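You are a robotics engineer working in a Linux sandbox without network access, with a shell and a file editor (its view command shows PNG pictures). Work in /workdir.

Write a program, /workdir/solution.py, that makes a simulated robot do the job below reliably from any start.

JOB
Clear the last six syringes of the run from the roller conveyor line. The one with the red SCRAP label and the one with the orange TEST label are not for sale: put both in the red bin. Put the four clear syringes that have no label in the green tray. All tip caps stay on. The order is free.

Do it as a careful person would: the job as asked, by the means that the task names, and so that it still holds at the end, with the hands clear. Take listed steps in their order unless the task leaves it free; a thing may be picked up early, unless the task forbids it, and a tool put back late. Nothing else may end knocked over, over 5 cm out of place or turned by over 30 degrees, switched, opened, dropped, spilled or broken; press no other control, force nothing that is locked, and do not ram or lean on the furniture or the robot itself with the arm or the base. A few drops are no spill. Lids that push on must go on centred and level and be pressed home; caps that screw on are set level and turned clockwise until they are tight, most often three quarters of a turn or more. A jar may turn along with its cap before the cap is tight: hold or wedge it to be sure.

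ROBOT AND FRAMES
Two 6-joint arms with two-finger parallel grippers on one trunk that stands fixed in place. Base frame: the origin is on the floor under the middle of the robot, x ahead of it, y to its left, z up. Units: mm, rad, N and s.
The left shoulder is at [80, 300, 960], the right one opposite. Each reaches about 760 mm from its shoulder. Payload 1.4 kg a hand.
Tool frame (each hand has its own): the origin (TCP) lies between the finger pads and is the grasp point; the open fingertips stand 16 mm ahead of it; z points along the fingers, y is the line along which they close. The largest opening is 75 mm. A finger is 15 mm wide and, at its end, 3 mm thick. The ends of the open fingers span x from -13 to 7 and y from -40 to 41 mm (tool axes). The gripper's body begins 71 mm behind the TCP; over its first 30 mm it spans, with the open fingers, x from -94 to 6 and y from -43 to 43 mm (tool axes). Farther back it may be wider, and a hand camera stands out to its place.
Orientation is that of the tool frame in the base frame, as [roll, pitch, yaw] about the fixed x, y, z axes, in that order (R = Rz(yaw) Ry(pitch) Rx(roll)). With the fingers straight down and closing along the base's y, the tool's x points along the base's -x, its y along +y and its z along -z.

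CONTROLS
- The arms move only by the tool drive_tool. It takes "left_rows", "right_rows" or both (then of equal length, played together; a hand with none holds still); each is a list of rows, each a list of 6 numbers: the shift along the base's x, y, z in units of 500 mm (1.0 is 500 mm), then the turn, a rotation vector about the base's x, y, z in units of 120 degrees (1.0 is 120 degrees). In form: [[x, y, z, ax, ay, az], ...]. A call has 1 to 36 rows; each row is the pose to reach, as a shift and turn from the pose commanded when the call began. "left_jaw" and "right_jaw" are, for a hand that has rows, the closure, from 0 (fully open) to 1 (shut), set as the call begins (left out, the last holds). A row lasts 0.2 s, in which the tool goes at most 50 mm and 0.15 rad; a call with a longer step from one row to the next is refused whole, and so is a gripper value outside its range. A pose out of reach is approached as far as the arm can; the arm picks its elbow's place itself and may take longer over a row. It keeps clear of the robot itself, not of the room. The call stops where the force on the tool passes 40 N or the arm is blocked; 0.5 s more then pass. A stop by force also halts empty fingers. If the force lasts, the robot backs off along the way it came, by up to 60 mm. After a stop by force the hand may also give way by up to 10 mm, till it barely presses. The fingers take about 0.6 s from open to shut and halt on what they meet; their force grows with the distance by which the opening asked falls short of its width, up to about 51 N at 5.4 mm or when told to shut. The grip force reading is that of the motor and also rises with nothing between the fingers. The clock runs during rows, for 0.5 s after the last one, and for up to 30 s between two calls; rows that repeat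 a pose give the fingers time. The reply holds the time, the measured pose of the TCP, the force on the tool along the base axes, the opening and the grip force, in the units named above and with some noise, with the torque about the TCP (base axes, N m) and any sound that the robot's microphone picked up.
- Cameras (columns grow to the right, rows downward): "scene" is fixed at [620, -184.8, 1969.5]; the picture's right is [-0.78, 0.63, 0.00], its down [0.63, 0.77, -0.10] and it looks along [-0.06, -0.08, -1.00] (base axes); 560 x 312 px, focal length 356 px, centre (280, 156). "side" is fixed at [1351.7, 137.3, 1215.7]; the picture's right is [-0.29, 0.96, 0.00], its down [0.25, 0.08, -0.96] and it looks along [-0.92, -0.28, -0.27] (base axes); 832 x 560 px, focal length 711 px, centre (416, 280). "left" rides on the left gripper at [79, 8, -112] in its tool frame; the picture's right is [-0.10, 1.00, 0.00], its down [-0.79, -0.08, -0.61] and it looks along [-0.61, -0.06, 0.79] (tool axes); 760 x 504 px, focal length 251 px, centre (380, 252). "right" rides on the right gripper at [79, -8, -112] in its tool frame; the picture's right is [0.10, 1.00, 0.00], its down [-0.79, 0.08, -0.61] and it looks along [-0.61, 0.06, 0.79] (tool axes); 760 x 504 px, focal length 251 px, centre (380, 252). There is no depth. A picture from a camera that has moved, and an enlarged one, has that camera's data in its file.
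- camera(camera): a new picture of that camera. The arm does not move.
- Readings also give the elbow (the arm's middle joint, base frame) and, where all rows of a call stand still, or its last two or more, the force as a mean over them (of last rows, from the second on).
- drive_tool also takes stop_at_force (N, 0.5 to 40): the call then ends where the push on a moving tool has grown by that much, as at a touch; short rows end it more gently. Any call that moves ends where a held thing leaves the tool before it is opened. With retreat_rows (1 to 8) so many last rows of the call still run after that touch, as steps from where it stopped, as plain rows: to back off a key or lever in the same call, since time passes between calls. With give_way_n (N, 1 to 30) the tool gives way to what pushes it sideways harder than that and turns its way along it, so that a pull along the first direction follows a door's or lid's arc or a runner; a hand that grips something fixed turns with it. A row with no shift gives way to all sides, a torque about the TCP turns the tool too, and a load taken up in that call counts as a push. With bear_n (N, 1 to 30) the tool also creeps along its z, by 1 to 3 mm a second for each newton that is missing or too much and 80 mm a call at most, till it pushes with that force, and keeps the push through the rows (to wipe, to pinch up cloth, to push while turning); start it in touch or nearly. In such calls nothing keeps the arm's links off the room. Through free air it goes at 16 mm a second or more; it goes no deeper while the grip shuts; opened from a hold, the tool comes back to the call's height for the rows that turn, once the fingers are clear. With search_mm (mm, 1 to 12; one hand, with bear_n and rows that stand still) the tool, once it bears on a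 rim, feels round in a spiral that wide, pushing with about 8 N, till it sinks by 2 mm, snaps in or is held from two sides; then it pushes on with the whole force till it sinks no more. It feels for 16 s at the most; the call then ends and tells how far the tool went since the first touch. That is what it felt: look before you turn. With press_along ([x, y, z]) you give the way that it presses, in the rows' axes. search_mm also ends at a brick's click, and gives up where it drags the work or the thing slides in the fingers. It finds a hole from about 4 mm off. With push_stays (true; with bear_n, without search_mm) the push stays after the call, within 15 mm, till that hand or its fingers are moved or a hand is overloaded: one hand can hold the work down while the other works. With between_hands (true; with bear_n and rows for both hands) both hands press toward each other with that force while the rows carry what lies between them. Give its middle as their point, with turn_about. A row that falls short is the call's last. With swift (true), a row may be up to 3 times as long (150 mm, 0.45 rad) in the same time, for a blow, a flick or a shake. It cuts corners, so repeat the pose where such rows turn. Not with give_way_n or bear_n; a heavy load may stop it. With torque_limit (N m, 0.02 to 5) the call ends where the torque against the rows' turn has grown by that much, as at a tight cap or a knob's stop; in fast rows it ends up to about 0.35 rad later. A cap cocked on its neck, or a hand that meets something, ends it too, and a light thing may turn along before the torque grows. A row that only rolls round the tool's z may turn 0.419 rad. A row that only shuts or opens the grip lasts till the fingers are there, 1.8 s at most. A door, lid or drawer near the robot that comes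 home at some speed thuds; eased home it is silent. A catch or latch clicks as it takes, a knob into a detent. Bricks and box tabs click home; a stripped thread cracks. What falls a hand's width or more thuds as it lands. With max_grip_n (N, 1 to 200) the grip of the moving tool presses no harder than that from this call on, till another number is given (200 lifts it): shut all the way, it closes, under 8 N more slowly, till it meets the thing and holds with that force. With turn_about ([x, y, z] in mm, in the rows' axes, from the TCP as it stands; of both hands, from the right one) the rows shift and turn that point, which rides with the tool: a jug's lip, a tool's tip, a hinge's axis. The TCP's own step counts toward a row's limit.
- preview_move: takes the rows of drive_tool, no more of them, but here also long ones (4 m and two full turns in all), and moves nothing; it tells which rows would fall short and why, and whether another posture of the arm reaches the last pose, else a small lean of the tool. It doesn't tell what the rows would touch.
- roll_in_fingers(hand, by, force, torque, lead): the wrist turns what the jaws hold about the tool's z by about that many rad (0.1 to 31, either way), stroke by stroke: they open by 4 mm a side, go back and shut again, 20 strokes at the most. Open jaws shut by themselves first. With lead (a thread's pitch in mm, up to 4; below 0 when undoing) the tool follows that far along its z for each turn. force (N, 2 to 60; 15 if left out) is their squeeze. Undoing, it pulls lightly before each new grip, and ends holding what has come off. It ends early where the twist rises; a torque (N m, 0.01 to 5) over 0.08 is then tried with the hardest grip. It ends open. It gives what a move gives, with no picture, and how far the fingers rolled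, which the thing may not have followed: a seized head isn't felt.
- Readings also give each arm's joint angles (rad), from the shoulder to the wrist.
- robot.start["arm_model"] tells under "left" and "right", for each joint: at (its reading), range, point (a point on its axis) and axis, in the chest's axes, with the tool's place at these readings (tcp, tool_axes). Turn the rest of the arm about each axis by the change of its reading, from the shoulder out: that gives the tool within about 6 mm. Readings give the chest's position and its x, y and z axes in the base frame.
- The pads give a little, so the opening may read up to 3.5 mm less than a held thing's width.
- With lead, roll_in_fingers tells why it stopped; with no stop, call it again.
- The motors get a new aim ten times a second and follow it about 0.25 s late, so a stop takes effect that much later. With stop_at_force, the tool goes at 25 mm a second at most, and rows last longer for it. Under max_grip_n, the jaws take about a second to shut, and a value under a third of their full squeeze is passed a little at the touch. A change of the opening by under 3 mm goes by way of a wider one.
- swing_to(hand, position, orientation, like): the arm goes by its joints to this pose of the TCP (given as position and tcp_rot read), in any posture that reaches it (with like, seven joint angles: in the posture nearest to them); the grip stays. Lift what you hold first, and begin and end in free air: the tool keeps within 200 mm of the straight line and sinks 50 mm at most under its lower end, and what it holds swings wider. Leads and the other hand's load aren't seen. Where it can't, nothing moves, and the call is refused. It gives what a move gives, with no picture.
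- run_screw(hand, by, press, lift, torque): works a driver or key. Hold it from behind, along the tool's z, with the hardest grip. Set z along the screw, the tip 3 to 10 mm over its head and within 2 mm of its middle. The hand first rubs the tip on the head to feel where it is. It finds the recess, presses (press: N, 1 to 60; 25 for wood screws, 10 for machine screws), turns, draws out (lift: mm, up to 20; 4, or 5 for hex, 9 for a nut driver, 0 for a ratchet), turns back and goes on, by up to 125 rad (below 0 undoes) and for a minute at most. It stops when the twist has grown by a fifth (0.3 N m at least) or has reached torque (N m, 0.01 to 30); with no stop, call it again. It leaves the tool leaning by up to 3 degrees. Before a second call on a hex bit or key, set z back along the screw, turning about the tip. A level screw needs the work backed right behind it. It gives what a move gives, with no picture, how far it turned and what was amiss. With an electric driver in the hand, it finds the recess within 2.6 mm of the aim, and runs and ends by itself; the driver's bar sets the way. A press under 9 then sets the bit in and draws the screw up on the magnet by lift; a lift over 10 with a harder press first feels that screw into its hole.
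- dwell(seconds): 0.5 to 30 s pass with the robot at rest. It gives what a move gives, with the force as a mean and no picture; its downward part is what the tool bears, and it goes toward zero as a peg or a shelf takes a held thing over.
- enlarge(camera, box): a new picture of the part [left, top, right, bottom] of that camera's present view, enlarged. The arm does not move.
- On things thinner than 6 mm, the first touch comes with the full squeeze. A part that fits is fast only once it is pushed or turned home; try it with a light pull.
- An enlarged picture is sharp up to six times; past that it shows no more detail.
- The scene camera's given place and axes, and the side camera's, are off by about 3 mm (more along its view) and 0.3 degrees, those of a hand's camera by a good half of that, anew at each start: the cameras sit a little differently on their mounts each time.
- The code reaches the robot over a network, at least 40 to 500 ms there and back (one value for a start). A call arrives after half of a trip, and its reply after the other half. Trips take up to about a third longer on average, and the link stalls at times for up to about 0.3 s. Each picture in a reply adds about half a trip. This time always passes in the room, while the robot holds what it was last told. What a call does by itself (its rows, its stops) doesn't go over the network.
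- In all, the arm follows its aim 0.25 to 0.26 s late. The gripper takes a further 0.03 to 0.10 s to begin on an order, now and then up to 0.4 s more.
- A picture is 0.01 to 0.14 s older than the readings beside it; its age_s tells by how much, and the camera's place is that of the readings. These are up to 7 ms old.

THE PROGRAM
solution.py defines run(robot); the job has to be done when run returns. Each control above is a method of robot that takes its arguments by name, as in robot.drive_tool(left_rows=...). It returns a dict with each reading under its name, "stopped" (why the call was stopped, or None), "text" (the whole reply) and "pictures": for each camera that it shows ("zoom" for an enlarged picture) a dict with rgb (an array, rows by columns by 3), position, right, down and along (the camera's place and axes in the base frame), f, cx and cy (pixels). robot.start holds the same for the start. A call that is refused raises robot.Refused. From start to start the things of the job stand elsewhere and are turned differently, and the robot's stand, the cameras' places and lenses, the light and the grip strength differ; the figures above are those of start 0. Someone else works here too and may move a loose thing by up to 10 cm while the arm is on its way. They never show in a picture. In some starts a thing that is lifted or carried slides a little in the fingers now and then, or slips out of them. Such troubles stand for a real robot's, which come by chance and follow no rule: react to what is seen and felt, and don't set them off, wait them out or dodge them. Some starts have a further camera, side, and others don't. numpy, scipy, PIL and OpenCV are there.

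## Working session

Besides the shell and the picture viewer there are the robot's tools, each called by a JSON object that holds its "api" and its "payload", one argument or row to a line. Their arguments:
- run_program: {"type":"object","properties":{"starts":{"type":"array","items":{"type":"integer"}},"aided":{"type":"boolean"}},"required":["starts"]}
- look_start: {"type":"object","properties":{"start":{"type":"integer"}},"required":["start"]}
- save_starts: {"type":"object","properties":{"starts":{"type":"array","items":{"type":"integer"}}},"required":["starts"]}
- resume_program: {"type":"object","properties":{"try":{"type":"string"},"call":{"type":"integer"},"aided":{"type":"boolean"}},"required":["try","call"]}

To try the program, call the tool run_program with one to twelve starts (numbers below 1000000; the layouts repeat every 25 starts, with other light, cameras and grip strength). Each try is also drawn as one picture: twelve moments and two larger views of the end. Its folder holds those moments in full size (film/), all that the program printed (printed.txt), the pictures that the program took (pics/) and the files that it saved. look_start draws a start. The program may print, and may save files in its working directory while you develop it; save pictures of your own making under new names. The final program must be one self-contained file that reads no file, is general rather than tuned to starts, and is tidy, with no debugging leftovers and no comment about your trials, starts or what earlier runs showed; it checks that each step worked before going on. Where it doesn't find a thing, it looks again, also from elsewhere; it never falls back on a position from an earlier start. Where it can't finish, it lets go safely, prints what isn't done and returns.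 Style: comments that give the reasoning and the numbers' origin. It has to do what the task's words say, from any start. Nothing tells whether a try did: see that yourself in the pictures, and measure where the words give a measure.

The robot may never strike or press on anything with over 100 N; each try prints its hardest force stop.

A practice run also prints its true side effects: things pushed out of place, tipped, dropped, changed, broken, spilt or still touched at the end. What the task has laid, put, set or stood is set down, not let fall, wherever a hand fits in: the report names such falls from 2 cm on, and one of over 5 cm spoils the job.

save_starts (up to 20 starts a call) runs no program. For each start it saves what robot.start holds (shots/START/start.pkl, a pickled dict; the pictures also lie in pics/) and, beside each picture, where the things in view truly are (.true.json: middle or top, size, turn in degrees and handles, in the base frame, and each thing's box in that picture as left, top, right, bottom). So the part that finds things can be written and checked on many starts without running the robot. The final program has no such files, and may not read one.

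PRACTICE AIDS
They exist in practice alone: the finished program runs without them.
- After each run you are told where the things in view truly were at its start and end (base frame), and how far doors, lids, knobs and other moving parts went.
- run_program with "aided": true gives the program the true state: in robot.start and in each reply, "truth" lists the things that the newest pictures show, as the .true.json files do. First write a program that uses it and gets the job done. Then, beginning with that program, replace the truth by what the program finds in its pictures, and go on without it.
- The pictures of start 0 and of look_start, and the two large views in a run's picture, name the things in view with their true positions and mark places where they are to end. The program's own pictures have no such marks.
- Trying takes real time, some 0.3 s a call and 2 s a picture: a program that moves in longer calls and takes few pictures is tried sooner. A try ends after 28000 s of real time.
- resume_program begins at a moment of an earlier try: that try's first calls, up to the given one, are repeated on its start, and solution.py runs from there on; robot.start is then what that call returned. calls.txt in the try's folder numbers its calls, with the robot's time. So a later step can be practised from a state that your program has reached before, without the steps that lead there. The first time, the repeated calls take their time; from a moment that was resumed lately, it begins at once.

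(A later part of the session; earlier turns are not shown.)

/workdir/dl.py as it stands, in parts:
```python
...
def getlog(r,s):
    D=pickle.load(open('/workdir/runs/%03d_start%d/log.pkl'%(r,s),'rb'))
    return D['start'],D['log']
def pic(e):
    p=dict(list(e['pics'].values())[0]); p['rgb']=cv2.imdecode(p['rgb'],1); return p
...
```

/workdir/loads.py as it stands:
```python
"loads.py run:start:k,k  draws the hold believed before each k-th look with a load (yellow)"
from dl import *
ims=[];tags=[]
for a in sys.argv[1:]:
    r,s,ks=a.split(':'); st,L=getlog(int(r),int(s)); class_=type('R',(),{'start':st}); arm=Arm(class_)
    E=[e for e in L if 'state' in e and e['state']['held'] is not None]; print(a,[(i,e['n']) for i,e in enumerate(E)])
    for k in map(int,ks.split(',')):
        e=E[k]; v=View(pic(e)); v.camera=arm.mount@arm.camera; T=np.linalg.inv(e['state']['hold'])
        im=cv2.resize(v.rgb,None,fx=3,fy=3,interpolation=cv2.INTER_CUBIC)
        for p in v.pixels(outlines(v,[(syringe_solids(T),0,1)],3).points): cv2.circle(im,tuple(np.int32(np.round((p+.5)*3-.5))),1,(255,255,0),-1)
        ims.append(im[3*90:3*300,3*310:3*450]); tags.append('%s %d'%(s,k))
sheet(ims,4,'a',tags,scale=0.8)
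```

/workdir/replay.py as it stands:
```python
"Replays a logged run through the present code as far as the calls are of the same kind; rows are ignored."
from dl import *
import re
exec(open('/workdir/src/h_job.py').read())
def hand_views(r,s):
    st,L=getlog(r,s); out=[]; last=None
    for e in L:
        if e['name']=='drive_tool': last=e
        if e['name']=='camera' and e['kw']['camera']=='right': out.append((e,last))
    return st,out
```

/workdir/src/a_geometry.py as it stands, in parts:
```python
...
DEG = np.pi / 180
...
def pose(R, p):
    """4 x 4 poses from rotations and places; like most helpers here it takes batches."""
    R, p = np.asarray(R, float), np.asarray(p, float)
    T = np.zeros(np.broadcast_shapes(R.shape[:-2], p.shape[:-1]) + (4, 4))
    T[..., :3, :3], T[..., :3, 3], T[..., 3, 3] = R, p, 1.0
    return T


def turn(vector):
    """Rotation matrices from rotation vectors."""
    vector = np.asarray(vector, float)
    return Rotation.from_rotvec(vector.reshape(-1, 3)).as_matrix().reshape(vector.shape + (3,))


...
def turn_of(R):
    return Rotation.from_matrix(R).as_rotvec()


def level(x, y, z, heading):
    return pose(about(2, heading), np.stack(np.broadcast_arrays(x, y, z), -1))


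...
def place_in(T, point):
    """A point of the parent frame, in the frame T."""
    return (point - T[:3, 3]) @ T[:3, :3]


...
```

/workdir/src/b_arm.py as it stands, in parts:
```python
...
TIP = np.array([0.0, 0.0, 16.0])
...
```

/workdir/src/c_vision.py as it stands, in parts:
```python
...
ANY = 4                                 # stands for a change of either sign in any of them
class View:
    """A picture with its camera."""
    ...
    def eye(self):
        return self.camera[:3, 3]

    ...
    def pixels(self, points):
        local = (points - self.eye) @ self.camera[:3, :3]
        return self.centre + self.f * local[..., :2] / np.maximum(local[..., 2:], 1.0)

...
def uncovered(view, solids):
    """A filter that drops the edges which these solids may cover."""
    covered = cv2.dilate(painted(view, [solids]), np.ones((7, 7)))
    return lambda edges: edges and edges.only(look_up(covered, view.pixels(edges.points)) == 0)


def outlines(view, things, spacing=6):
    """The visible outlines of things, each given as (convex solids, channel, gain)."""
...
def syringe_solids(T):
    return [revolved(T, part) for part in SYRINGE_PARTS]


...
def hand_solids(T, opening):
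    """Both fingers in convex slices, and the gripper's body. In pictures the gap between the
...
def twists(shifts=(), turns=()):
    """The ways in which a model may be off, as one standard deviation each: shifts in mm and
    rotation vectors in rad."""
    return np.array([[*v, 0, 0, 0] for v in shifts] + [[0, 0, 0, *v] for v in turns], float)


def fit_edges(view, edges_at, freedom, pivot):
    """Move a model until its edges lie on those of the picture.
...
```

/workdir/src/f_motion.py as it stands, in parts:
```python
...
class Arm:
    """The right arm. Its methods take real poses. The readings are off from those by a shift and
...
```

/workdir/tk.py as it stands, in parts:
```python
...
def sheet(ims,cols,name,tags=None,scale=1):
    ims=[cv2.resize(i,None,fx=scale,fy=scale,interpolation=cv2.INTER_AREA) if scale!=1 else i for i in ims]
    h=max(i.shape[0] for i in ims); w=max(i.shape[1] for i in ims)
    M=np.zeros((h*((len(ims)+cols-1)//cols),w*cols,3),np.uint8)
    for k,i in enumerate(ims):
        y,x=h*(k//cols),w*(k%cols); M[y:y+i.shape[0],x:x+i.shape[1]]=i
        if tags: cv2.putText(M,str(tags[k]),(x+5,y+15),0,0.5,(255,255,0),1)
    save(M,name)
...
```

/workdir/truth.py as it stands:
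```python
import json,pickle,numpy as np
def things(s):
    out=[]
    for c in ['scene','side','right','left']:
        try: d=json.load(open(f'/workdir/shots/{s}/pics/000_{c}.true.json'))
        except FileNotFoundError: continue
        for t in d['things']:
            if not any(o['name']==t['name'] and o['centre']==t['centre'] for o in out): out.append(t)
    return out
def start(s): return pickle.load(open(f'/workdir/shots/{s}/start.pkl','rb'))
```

View /workdir/view/a.png

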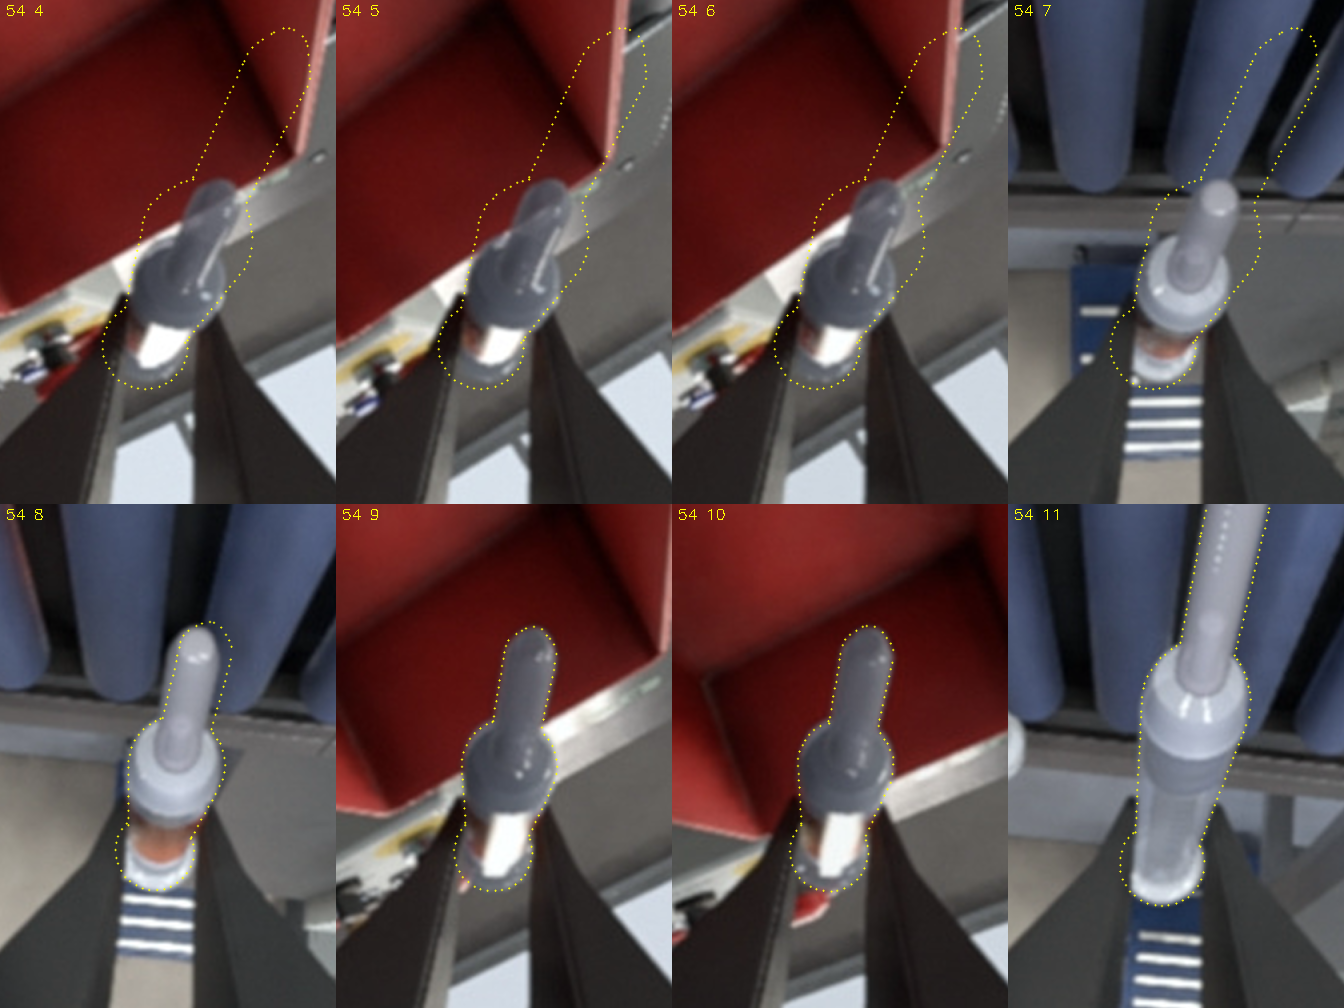

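```bash
cd /workdir; python loads.py 15:54:0,3,11,14,17,20,8,9; cat t_load.py; cat dl.py
```

```text
15:54:0,3,11,14,17,20,8,9 [(0, 21), (1, 24), (2, 27), (3, 51), (4, 54), (5, 68), (6, 82), (7, 95), (8, 120), (9, 123), (10, 126), (11, 152), (12, 155), (13, 158), (14, 182), (15, 185), (16, 188), (17, 212), (18, 215), (19, 218), (20, 241), (21, 244), (22, 247)]
from replay import *
class R: pass
for a in sys.argv[1:]:
    r,s=map(int,a.split(':')); st,V=hand_views(r,s); rb=R(); rb.start=st; job=Job(rb); arm=job.arm; T=None
    for e,last in V:
        if not 13<last['right_width']<19.5: T=None; continue
        arm.note(last); view=View(pic(e)); arm.reading=view.camera@np.linalg.inv(arm.camera); arm.place(view); tool=arm.pose
        vis=job.visible_in(view,False)
        def fit(T,con,k=1): 
            T=tool@T; fr=twists([5*k*T[:3,0],1.5*T[:3,2],0.7*tool[:3,1]],[4*k*DEG*tool[:3,1],DEG*T[:3,2]])
            F=fit_edges(view,lambda m:vis(outlines(view,[(syringe_solids(m@T),*con)],3)),fr,carry(tool,TIP[None])[0]); return F,np.linalg.inv(tool)@F.move@T
        if T is None:
            c=[fit(np.linalg.inv(H),(LIGHT,4.)) for H in pinches(*grid([0],[-30,-15,0,12,22],np.array([-45,-34,-22,-10])*DEG),1.5)]
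            F,T=max(c,key=lambda c:c[0].support); print('\n',a,'%.2f'%F.support,end=' ')
        for con in ((ANY,3.),(ANY,1.5)):
            F,U=fit(T,con,1.5); d=np.linalg.inv(T)@U; print('%.2f/%.2f %4.1f %4.1f'%(F.support,F.weakest,d[0,3],turn_of(d[:3,:3])[1]/DEG),end=' ')
        print(end='| ')
from dv import *
def getlog(r,s):
    D=pickle.load(open('/workdir/runs/%03d_start%d/log.pkl'%(r,s),'rb'))
    return D['start'],D['log']
def pic(e):
    p=dict(list(e['pics'].values())[0]); p['rgb']=cv2.imdecode(p['rgb'],1); return p
def rd(e): return pose(Rotation.from_euler('xyz',e['right_tcp_rot']).as_matrix(),e['right_position'])
```

View /workdir/view/a.png

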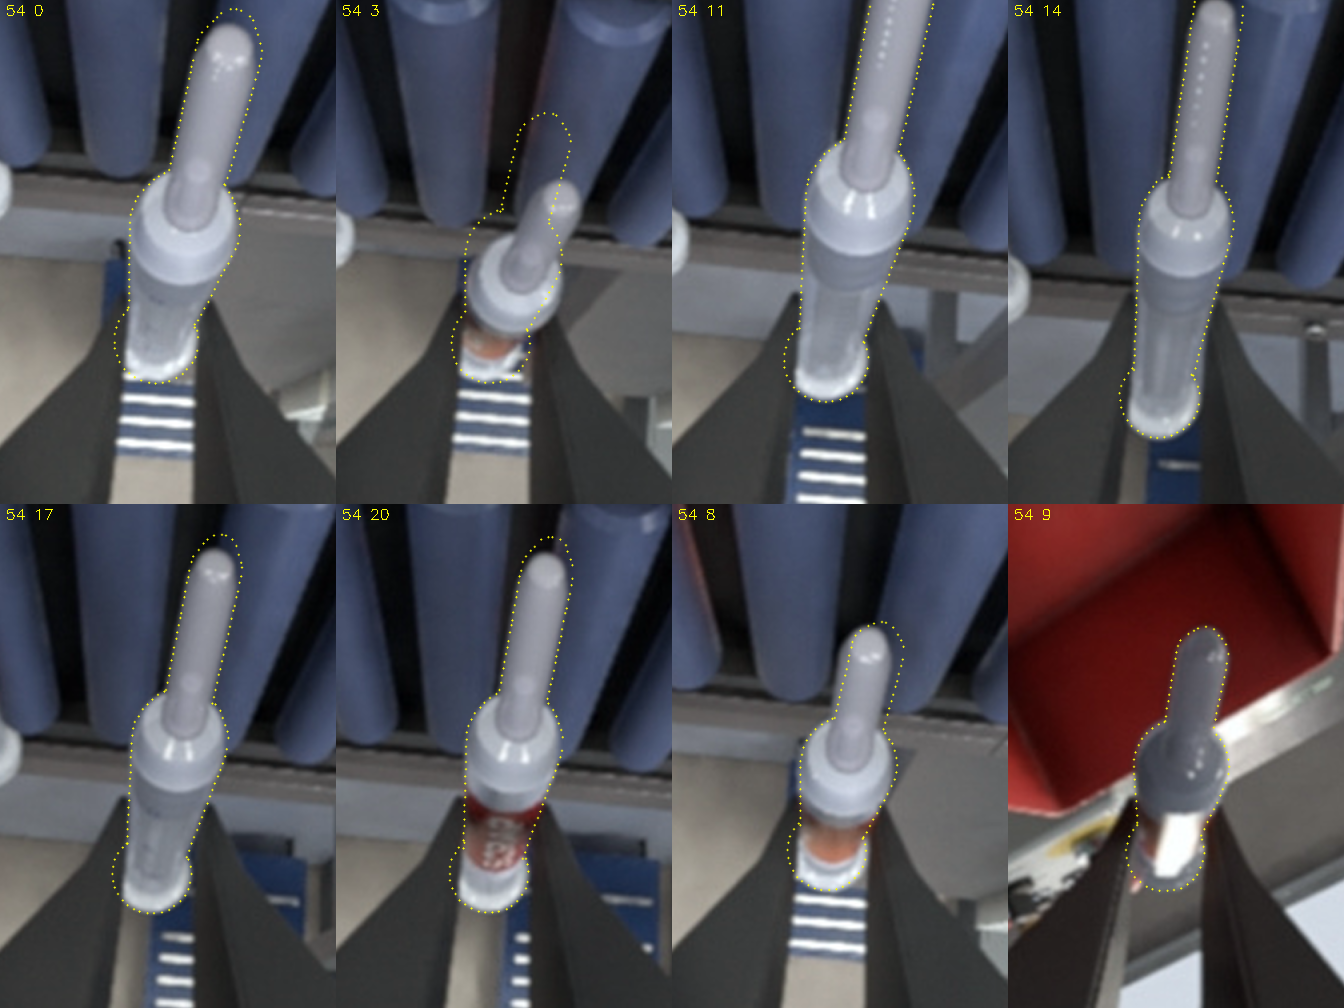

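```bash
cd /workdir; cat dv.py tk.py | head -60; cat > t_load2.py <<'EOF'
"multi-start load fits on logged looks"
from dl import *
import glob,time
def looks(r,s):
    st,L=getlog(r,s); arm=Arm(type('R',(),{'start':st}))
    for k,e in enumerate(e for e in L if 'state' in e and e['state']['held'] is not None):
        if not 14<e['state']['width']<19.5: continue
        v=View(pic(e)); v.camera=arm.mount@arm.camera
        yield k,e,v,np.linalg.inv(e['state']['hold'])
def fit1(v,T,width,share=1):
    vis=uncovered(v,hand_solids(np.eye(4),width)); Y=np.array([0,1.,0])
    fr=share*twists([2*T[:3,0],0.7*T[:3,2],0.2*Y],[1.5*DEG*Y,1*DEG*T[:3,2]])
    F=fit_edges(v,lambda m:vis(outlines(v,[(syringe_solids(m@T),ANY,3.5)],3)),fr,TIP)
    return F,F.move@T
def starts(T):
    Y=np.array([0,1.,0])
    for sl,sw,yw in itertools.product((0,-9,9),(0,-6,6,-12,12),(0,-4,4)):
        R=turn(sw*DEG*Y+yw*DEG*T[:3,2]); yield (sl,sw,yw),pose(R,TIP-R@TIP)@T@level(sl,0,0,0)
def desc(T,U):
    d=np.linalg.inv(T)@U; p=place_in(T,TIP); q=place_in(U,TIP)
    return 'slide %5.1f drop %4.1f sw %5.1f yaw %4.1f'%(p[0]-q[0],q[2]-p[2],turn_of(d[:3,:3])[1]/DEG,turn_of(d[:3,:3])[2]/DEG)
if __name__=='__main__':
    ims=[];tags=[]
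    for a in sys.argv[1:]:
        r,s,*ks=a.split(':')
        for k,e,v,T in looks(int(r),int(s)):
            if ks and str(k) not in ks[0].split(','): continue
            t=time.time(); F,U=fit1(v,T,e['state']['width'])
            if F.support>0.8 and not ks: print(a,k,'%.2f/%d'%(F.support,F.matches),end='; '); continue
            res=sorted(((*fit1(v,S,e['state']['width']),n) for n,S in starts(T)),key=lambda c:-c[0].support)
            print('\n',a,k,'close %.2f/%d'%(F.support,F.matches),desc(T,U),'%.1fs'%(time.time()-t))
            for G,W,n in res[:4]: print('      %.2f/%d'%(G.support,G.matches),desc(T,W),n)
            im=cv2.resize(v.rgb,None,fx=3,fy=3,interpolation=cv2.INTER_CUBIC)
            for X,c in ((T,(255,255,0)),(res[0][1],(0,255,0))):
                for p in v.pixels(outlines(v,[(syringe_solids(X),0,1)],3).points): cv2.circle(im,tuple(np.int32(np.round((p+.5)*3-.5))),1,c,-1)
            ims.append(im[3*90:3*300,3*310:3*450]); tags.append('%s %d'%(s,k))
    if ims: sheet(ims[:15],5,'a',tags,scale=0.65)
EOF
python t_load2.py 15:54 15:100 15:113 15:51 15:52 15:53
```

```text
import glob,pickle,time,sys
exec(''.join(open(f).read() for f in sorted(glob.glob('/workdir/src/[a-g]_*.py'))))
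from tk import sheet,save,lastrun,load
import truth as TR
def draw(view,edges,k=2,crop=None):
    im=cv2.resize(view.rgb,None,fx=k,fy=k,interpolation=cv2.INTER_CUBIC)
    if edges is not None:
        R=responses(view,edges,2)[:,1:4].max(1)
        for p,n,r,rd in zip((view.pixels(edges.points)+.5)*k-.5,edges.normals,R,edges.ridge):
            cv2.circle(im,tuple(np.int32(np.round(p))),1,((0,255,0) if not rd else (0,255,255)) if r>.25 else (255,0,255),-1)
    return im if crop is None else im[crop[1]*k:crop[3]*k,crop[0]*k:crop[2]*k]
def true_world(T):
    W={'syr':[]}
    ch=[t for t in T if t['name']=='roller chain'][0]; ax=-np.array(ch['axis']); ax=unit(ax); h=np.arctan2(ax[1],ax[0])+np.pi/2
    for t in T:
        if t['name'].endswith('syringe'):
            hh=np.radians(t['yaw'])+np.pi/2; hh=hh if np.cos(hh-h)>0 else hh+np.pi
            W['syr'].append((level(*t['centre'],hh)@level(9.5,0,0,0),t['name']))
        if t['name']=='syringe tray': W['tray']=level(*t['centre'][:2],TABLE_Z,np.radians(t['yaw']+90))
        if t['name']=='reject bin': W['bin']=level(*t['centre'][:2],TABLE_Z,np.radians(t['yaw']+90))
    L=level(*ch['centre'][:2],ROLLER_Z,h)
    ys=np.array([place_in(L,S[:3,3])[1] for S,_ in W['syr']]); ph=np.angle(np.exp(2j*np.pi*ys/PITCH).sum())/2/np.pi*PITCH
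    W['line']=L@level(0,ph+PITCH/2,0,0)
    for i,(S,n) in enumerate(W['syr']):
        l=place_in(W['line'],S[:3,3]); W['syr'][i]=(W['line']@level(l[0],(np.round(l[1]/PITCH-.5)+.5)*PITCH,VALLEY_Z-ROLLER_Z,0),n)
    return W
def note(*a): pass
import numpy as np, cv2, json, pickle
from PIL import Image
def proj(p,X):
    d=np.asarray(X,float)-p['position']; z=d@p['along']
    return np.stack([p['cx']+p['f']*(d@p['right'])/z, p['cy']+p['f']*(d@p['down'])/z],-1)
def ray(p,u,v):
    return np.asarray(p['along'])+np.multiply.outer((np.asarray(u)-p['cx'])/p['f'],p['right'])+np.multiply.outer((np.asarray(v)-p['cy'])/p['f'],p['down'])
def hit(p,u,v,z):
    d=ray(p,u,v); return p['position']+d*((z-p['position'][2])/d[...,2])[...,None]
def ortho(p,c,z,w,h,res,yaw=0):
    a=np.array([np.cos(yaw),np.sin(yaw),0]); b=np.array([np.sin(yaw),-np.cos(yaw),0])
    U,V=np.meshgrid(np.arange(-w/2,w/2,res),np.arange(-h/2,h/2,res))
    X=np.array([c[0],c[1],z])+U[...,None]*a+V[...,None]*b
    q=(proj(p,X)-0.5).astype(np.float32)
    return cv2.remap(p['rgb'],q[...,0],q[...,1],cv2.INTER_CUBIC)
def load(path):
    p=json.load(open(path+'.json'))
    p={k:(np.array(v) if isinstance(v,list) else v) for k,v in p.items()}
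    p['rgb']=np.array(Image.open(path+'.png').convert('RGB')); return p
def grid(im,w,h,res,step=10):
    im=im.copy()
    for x in np.arange(-(w//2//step)*step,w/2,step):
        u=int(round((x+w/2)/res)); cv2.line(im,(u,0),(u,8 if x%50 else 20),(255,255,0),1)
        if x%20==0: cv2.putText(im,str(int(x)),(u-8,32),0,0.35,(255,255,0))
    for y in np.arange(-(h//2//step)*step,h/2,step):
        v=int(round((y+h/2)/res)); cv2.line(im,(0,v),(8 if y%50 else 20,v),(255,255,0),1)
        cv2.putText(im,str(int(y)),(22,v+4),0,0.35,(255,255,0))
    return im
def save(im,name): Image.fromarray(im).save('/workdir/view/'+name+'.png')
import glob
def lastrun(n=1): return sorted(glob.glob('/workdir/runs/*'))[-n]
def sheet(ims,cols,name,tags=None,scale=1):
    ims=[cv2.resize(i,None,fx=scale,fy=scale,interpolation=cv2.INTER_AREA) if scale!=1 else i for i in ims]
15:54 0 0.93/86; 15:54 1 0.96/88; 15:54 2 0.97/91; 
 15:54 3 close 0.53/41 slide   2.0 drop -0.3 sw   0.0 yaw -3.2 0.8s
      0.87/46 slide  -6.9 drop -1.1 sw  -2.8 yaw -2.1 (-9, 6, 0)
      0.83/44 slide  -8.7 drop -1.0 sw  -2.1 yaw -2.4 (-9, 0, 0)
      0.83/43 slide  -9.5 drop -0.8 sw  -1.9 yaw -2.8 (-9, 0, -4)
      0.81/42 slide  -8.0 drop -0.8 sw  -2.5 yaw -2.5 (-9, 6, -4)

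 15:54 4 close 0.49/38 slide  -3.0 drop -0.6 sw  -3.1 yaw  0.4 0.9s
      0.70/37 slide  -9.0 drop  1.4 sw  -7.4 yaw  2.0 (-9, 12, 0)
      0.69/37 slide  -9.4 drop  1.2 sw  -7.0 yaw  1.8 (-9, 6, 0)
      0.67/33 slide  -8.7 drop  1.1 sw  -7.5 yaw  2.4 (-9, 6, 4)
      0.67/35 slide  -1.4 drop  0.8 sw  -8.6 yaw  2.5 (0, 12, 0)

 15:54 5 close 0.44/39 slide  -1.4 drop  0.4 sw  -1.4 yaw  1.1 0.9s
      0.70/32 slide   0.4 drop -0.1 sw -11.4 yaw  5.0 (0, 12, 4)
      0.64/32 slide   8.1 drop -0.3 sw -12.0 yaw  5.0 (9, 12, 4)
      0.61/20 slide  -8.9 drop  0.2 sw -10.9 yaw  5.6 (-9, 12, 4)
      0.60/30 slide -10.0 drop  0.7 sw  -6.7 yaw  2.0 (-9, 6, 0)

 15:54 6 close 0.37/33 slide  -1.6 drop  0.4 sw  -1.2 yaw  1.3 0.9s
      0.70/33 slide  -8.0 drop  1.4 sw  -7.8 yaw  2.9 (-9, 6, 4)
      0.69/24 slide -10.0 drop -0.1 sw -11.1 yaw  2.9 (-9, 12, 0)
      0.67/35 slide   9.8 drop  0.1 sw -12.1 yaw  5.4 (9, 12, 4)
      0.62/32 slide  -0.9 drop  1.2 sw  -8.9 yaw  2.9 (0, 12, 0)

 15:54 7 close 0.56/57 slide  -0.0 drop  0.1 sw  -0.8 yaw -1.7 0.9s
      0.87/45 slide -12.2 drop -0.8 sw  -5.2 yaw  2.4 (-9, 6, 0)
      0.75/38 slide -11.6 drop -0.8 sw  -5.4 yaw  2.8 (-9, 6, 4)
      0.72/26 slide  -8.7 drop  0.8 sw -11.5 yaw  3.5 (-9, 12, 4)
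      0.64/25 slide  -0.9 drop  0.4 sw -12.1 yaw  4.1 (0, 12, 4)
15:54 8 0.97/61; 15:54 9 0.95/60; 15:54 10 0.97/62; 15:54 11 0.96/114; 15:54 12 0.82/99; 15:54 13 0.92/110; 15:54 14 0.95/96; 15:54 15 0.94/93; 15:54 16 0.93/93; 15:54 17 0.97/84; 15:54 18 0.88/79; 15:54 19 0.94/84; 15:54 20 0.99/84; 15:54 21 0.90/76; 15:54 22 0.96/81; 15:100 0 0.98/48; 15:100 1 0.96/47; 15:100 2 0.94/46; 15:100 3 0.93/41; 15:100 4 0.96/43; 15:100 5 0.95/39; 15:100 6 1.00/42; 15:100 7 0.88/38; 15:100 8 0.98/40; 15:100 9 0.98/63; 15:100 10 0.90/57; 15:100 11 0.95/62; 15:100 12 1.00/43; 15:100 13 0.84/38; 15:100 14 0.84/37; 15:100 15 0.98/61; 15:100 16 0.97/61; 15:100 17 0.98/63; 15:100 19 1.00/51; 15:100 20 0.87/45; 15:100 21 0.87/46; 15:113 0 0.85/34; 15:113 1 0.97/38; 15:113 2 1.00/39; 15:113 3 0.91/42; 15:113 4 0.87/39; 15:113 5 0.91/40; 15:113 6 0.93/56; 15:113 7 0.85/50; 15:113 8 0.95/57; 15:113 9 0.96/47; 
 15:113 10 close 0.78/38 slide  -0.3 drop  0.1 sw   0.2 yaw -0.1 0.7s
      0.85/34 slide  -8.1 drop  0.3 sw  -0.0 yaw  0.3 (-9, 0, 4)
      0.82/42 slide  -1.2 drop  0.2 sw   0.4 yaw -0.5 (0, 0, -4)
      0.78/35 slide  -8.8 drop  0.5 sw   0.5 yaw -0.6 (-9, 0, -4)
      0.78/38 slide  -0.3 drop  0.1 sw   0.2 yaw -0.1 (0, 0, 0)
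15:113 11 0.89/42; 15:113 12 0.96/129; 15:113 13 0.96/129; 15:113 14 0.96/128; 15:113 16 0.96/52; 15:113 17 0.86/49; 15:113 18 0.91/52; 15:51 0 0.98/55; 15:51 1 0.89/50; 15:51 2 0.96/54; 15:51 3 0.99/83; 15:51 4 0.93/79; 15:51 5 0.93/78; 15:51 6 0.95/139; 
 15:51 7 close 0.79/119 slide   0.3 drop  0.6 sw   0.9 yaw  0.2 1.0s
      0.83/120 slide  -2.7 drop  0.1 sw   6.5 yaw -0.2 (-9, -6, 0)
      0.82/116 slide  -3.3 drop  0.1 sw   6.9 yaw -0.1 (-9, -6, -4)
      0.81/122 slide   0.4 drop  0.6 sw   0.8 yaw  0.3 (0, 0, 4)
      0.80/121 slide  -0.9 drop -0.1 sw   4.9 yaw  0.2 (0, -6, 4)
15:51 8 0.98/143; 15:51 9 0.96/135; 15:51 10 0.92/132; 15:51 11 0.96/136; 15:51 12 0.99/152; 15:51 13 0.86/133; 15:51 14 0.99/150; 15:51 15 0.99/78; 15:51 16 0.98/79; 15:51 17 0.95/77; 15:52 0 0.97/89; 15:52 1 0.94/83; 15:52 2 1.00/89; 15:52 3 0.96/96; 15:52 4 0.88/87; 15:52 5 0.85/86; 15:52 6 0.95/91; 
 15:52 7 close 0.79/75 slide  -0.5 drop  0.4 sw   0.1 yaw -0.1 0.8s
      0.85/71 slide  -7.9 drop -0.0 sw   0.9 yaw -0.1 (-9, 0, 0)
      0.82/69 slide  -8.2 drop -0.1 sw   0.7 yaw  0.1 (-9, 0, 4)
      0.81/91 slide  -2.9 drop -0.4 sw  10.6 yaw -1.0 (0, -12, 0)
      0.81/90 slide  -5.0 drop  0.6 sw  11.0 yaw -1.3 (-9, -12, -4)
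15:52 8 0.94/89; 15:52 9 0.97/93; 15:52 10 0.83/79; 15:52 11 0.94/89; 15:52 12 0.95/94; 15:52 13 0.86/85; 15:52 14 0.85/83; 15:52 15 0.96/78; 15:52 16 0.94/76; 15:52 17 0.95/76; 15:53 0 0.99/78; 15:53 1 0.99/80; 15:53 2 0.98/79; 15:53 3 0.97/78; 15:53 4 0.96/77; 15:53 5 0.95/82; 15:53 6 0.98/86; 15:53 7 0.94/84; 15:53 8 0.96/109; 15:53 9 0.93/108; 15:53 10 0.93/107; 15:53 11 0.96/88; 15:53 12 0.87/81; 15:53 13 0.96/87; 15:53 14 0.97/100; 15:53 15 0.90/93; 15:53 16 0.89/92; 15:53 17 0.96/81; 15:53 18 0.96/81; 15:53 19 0.99/81; 
```

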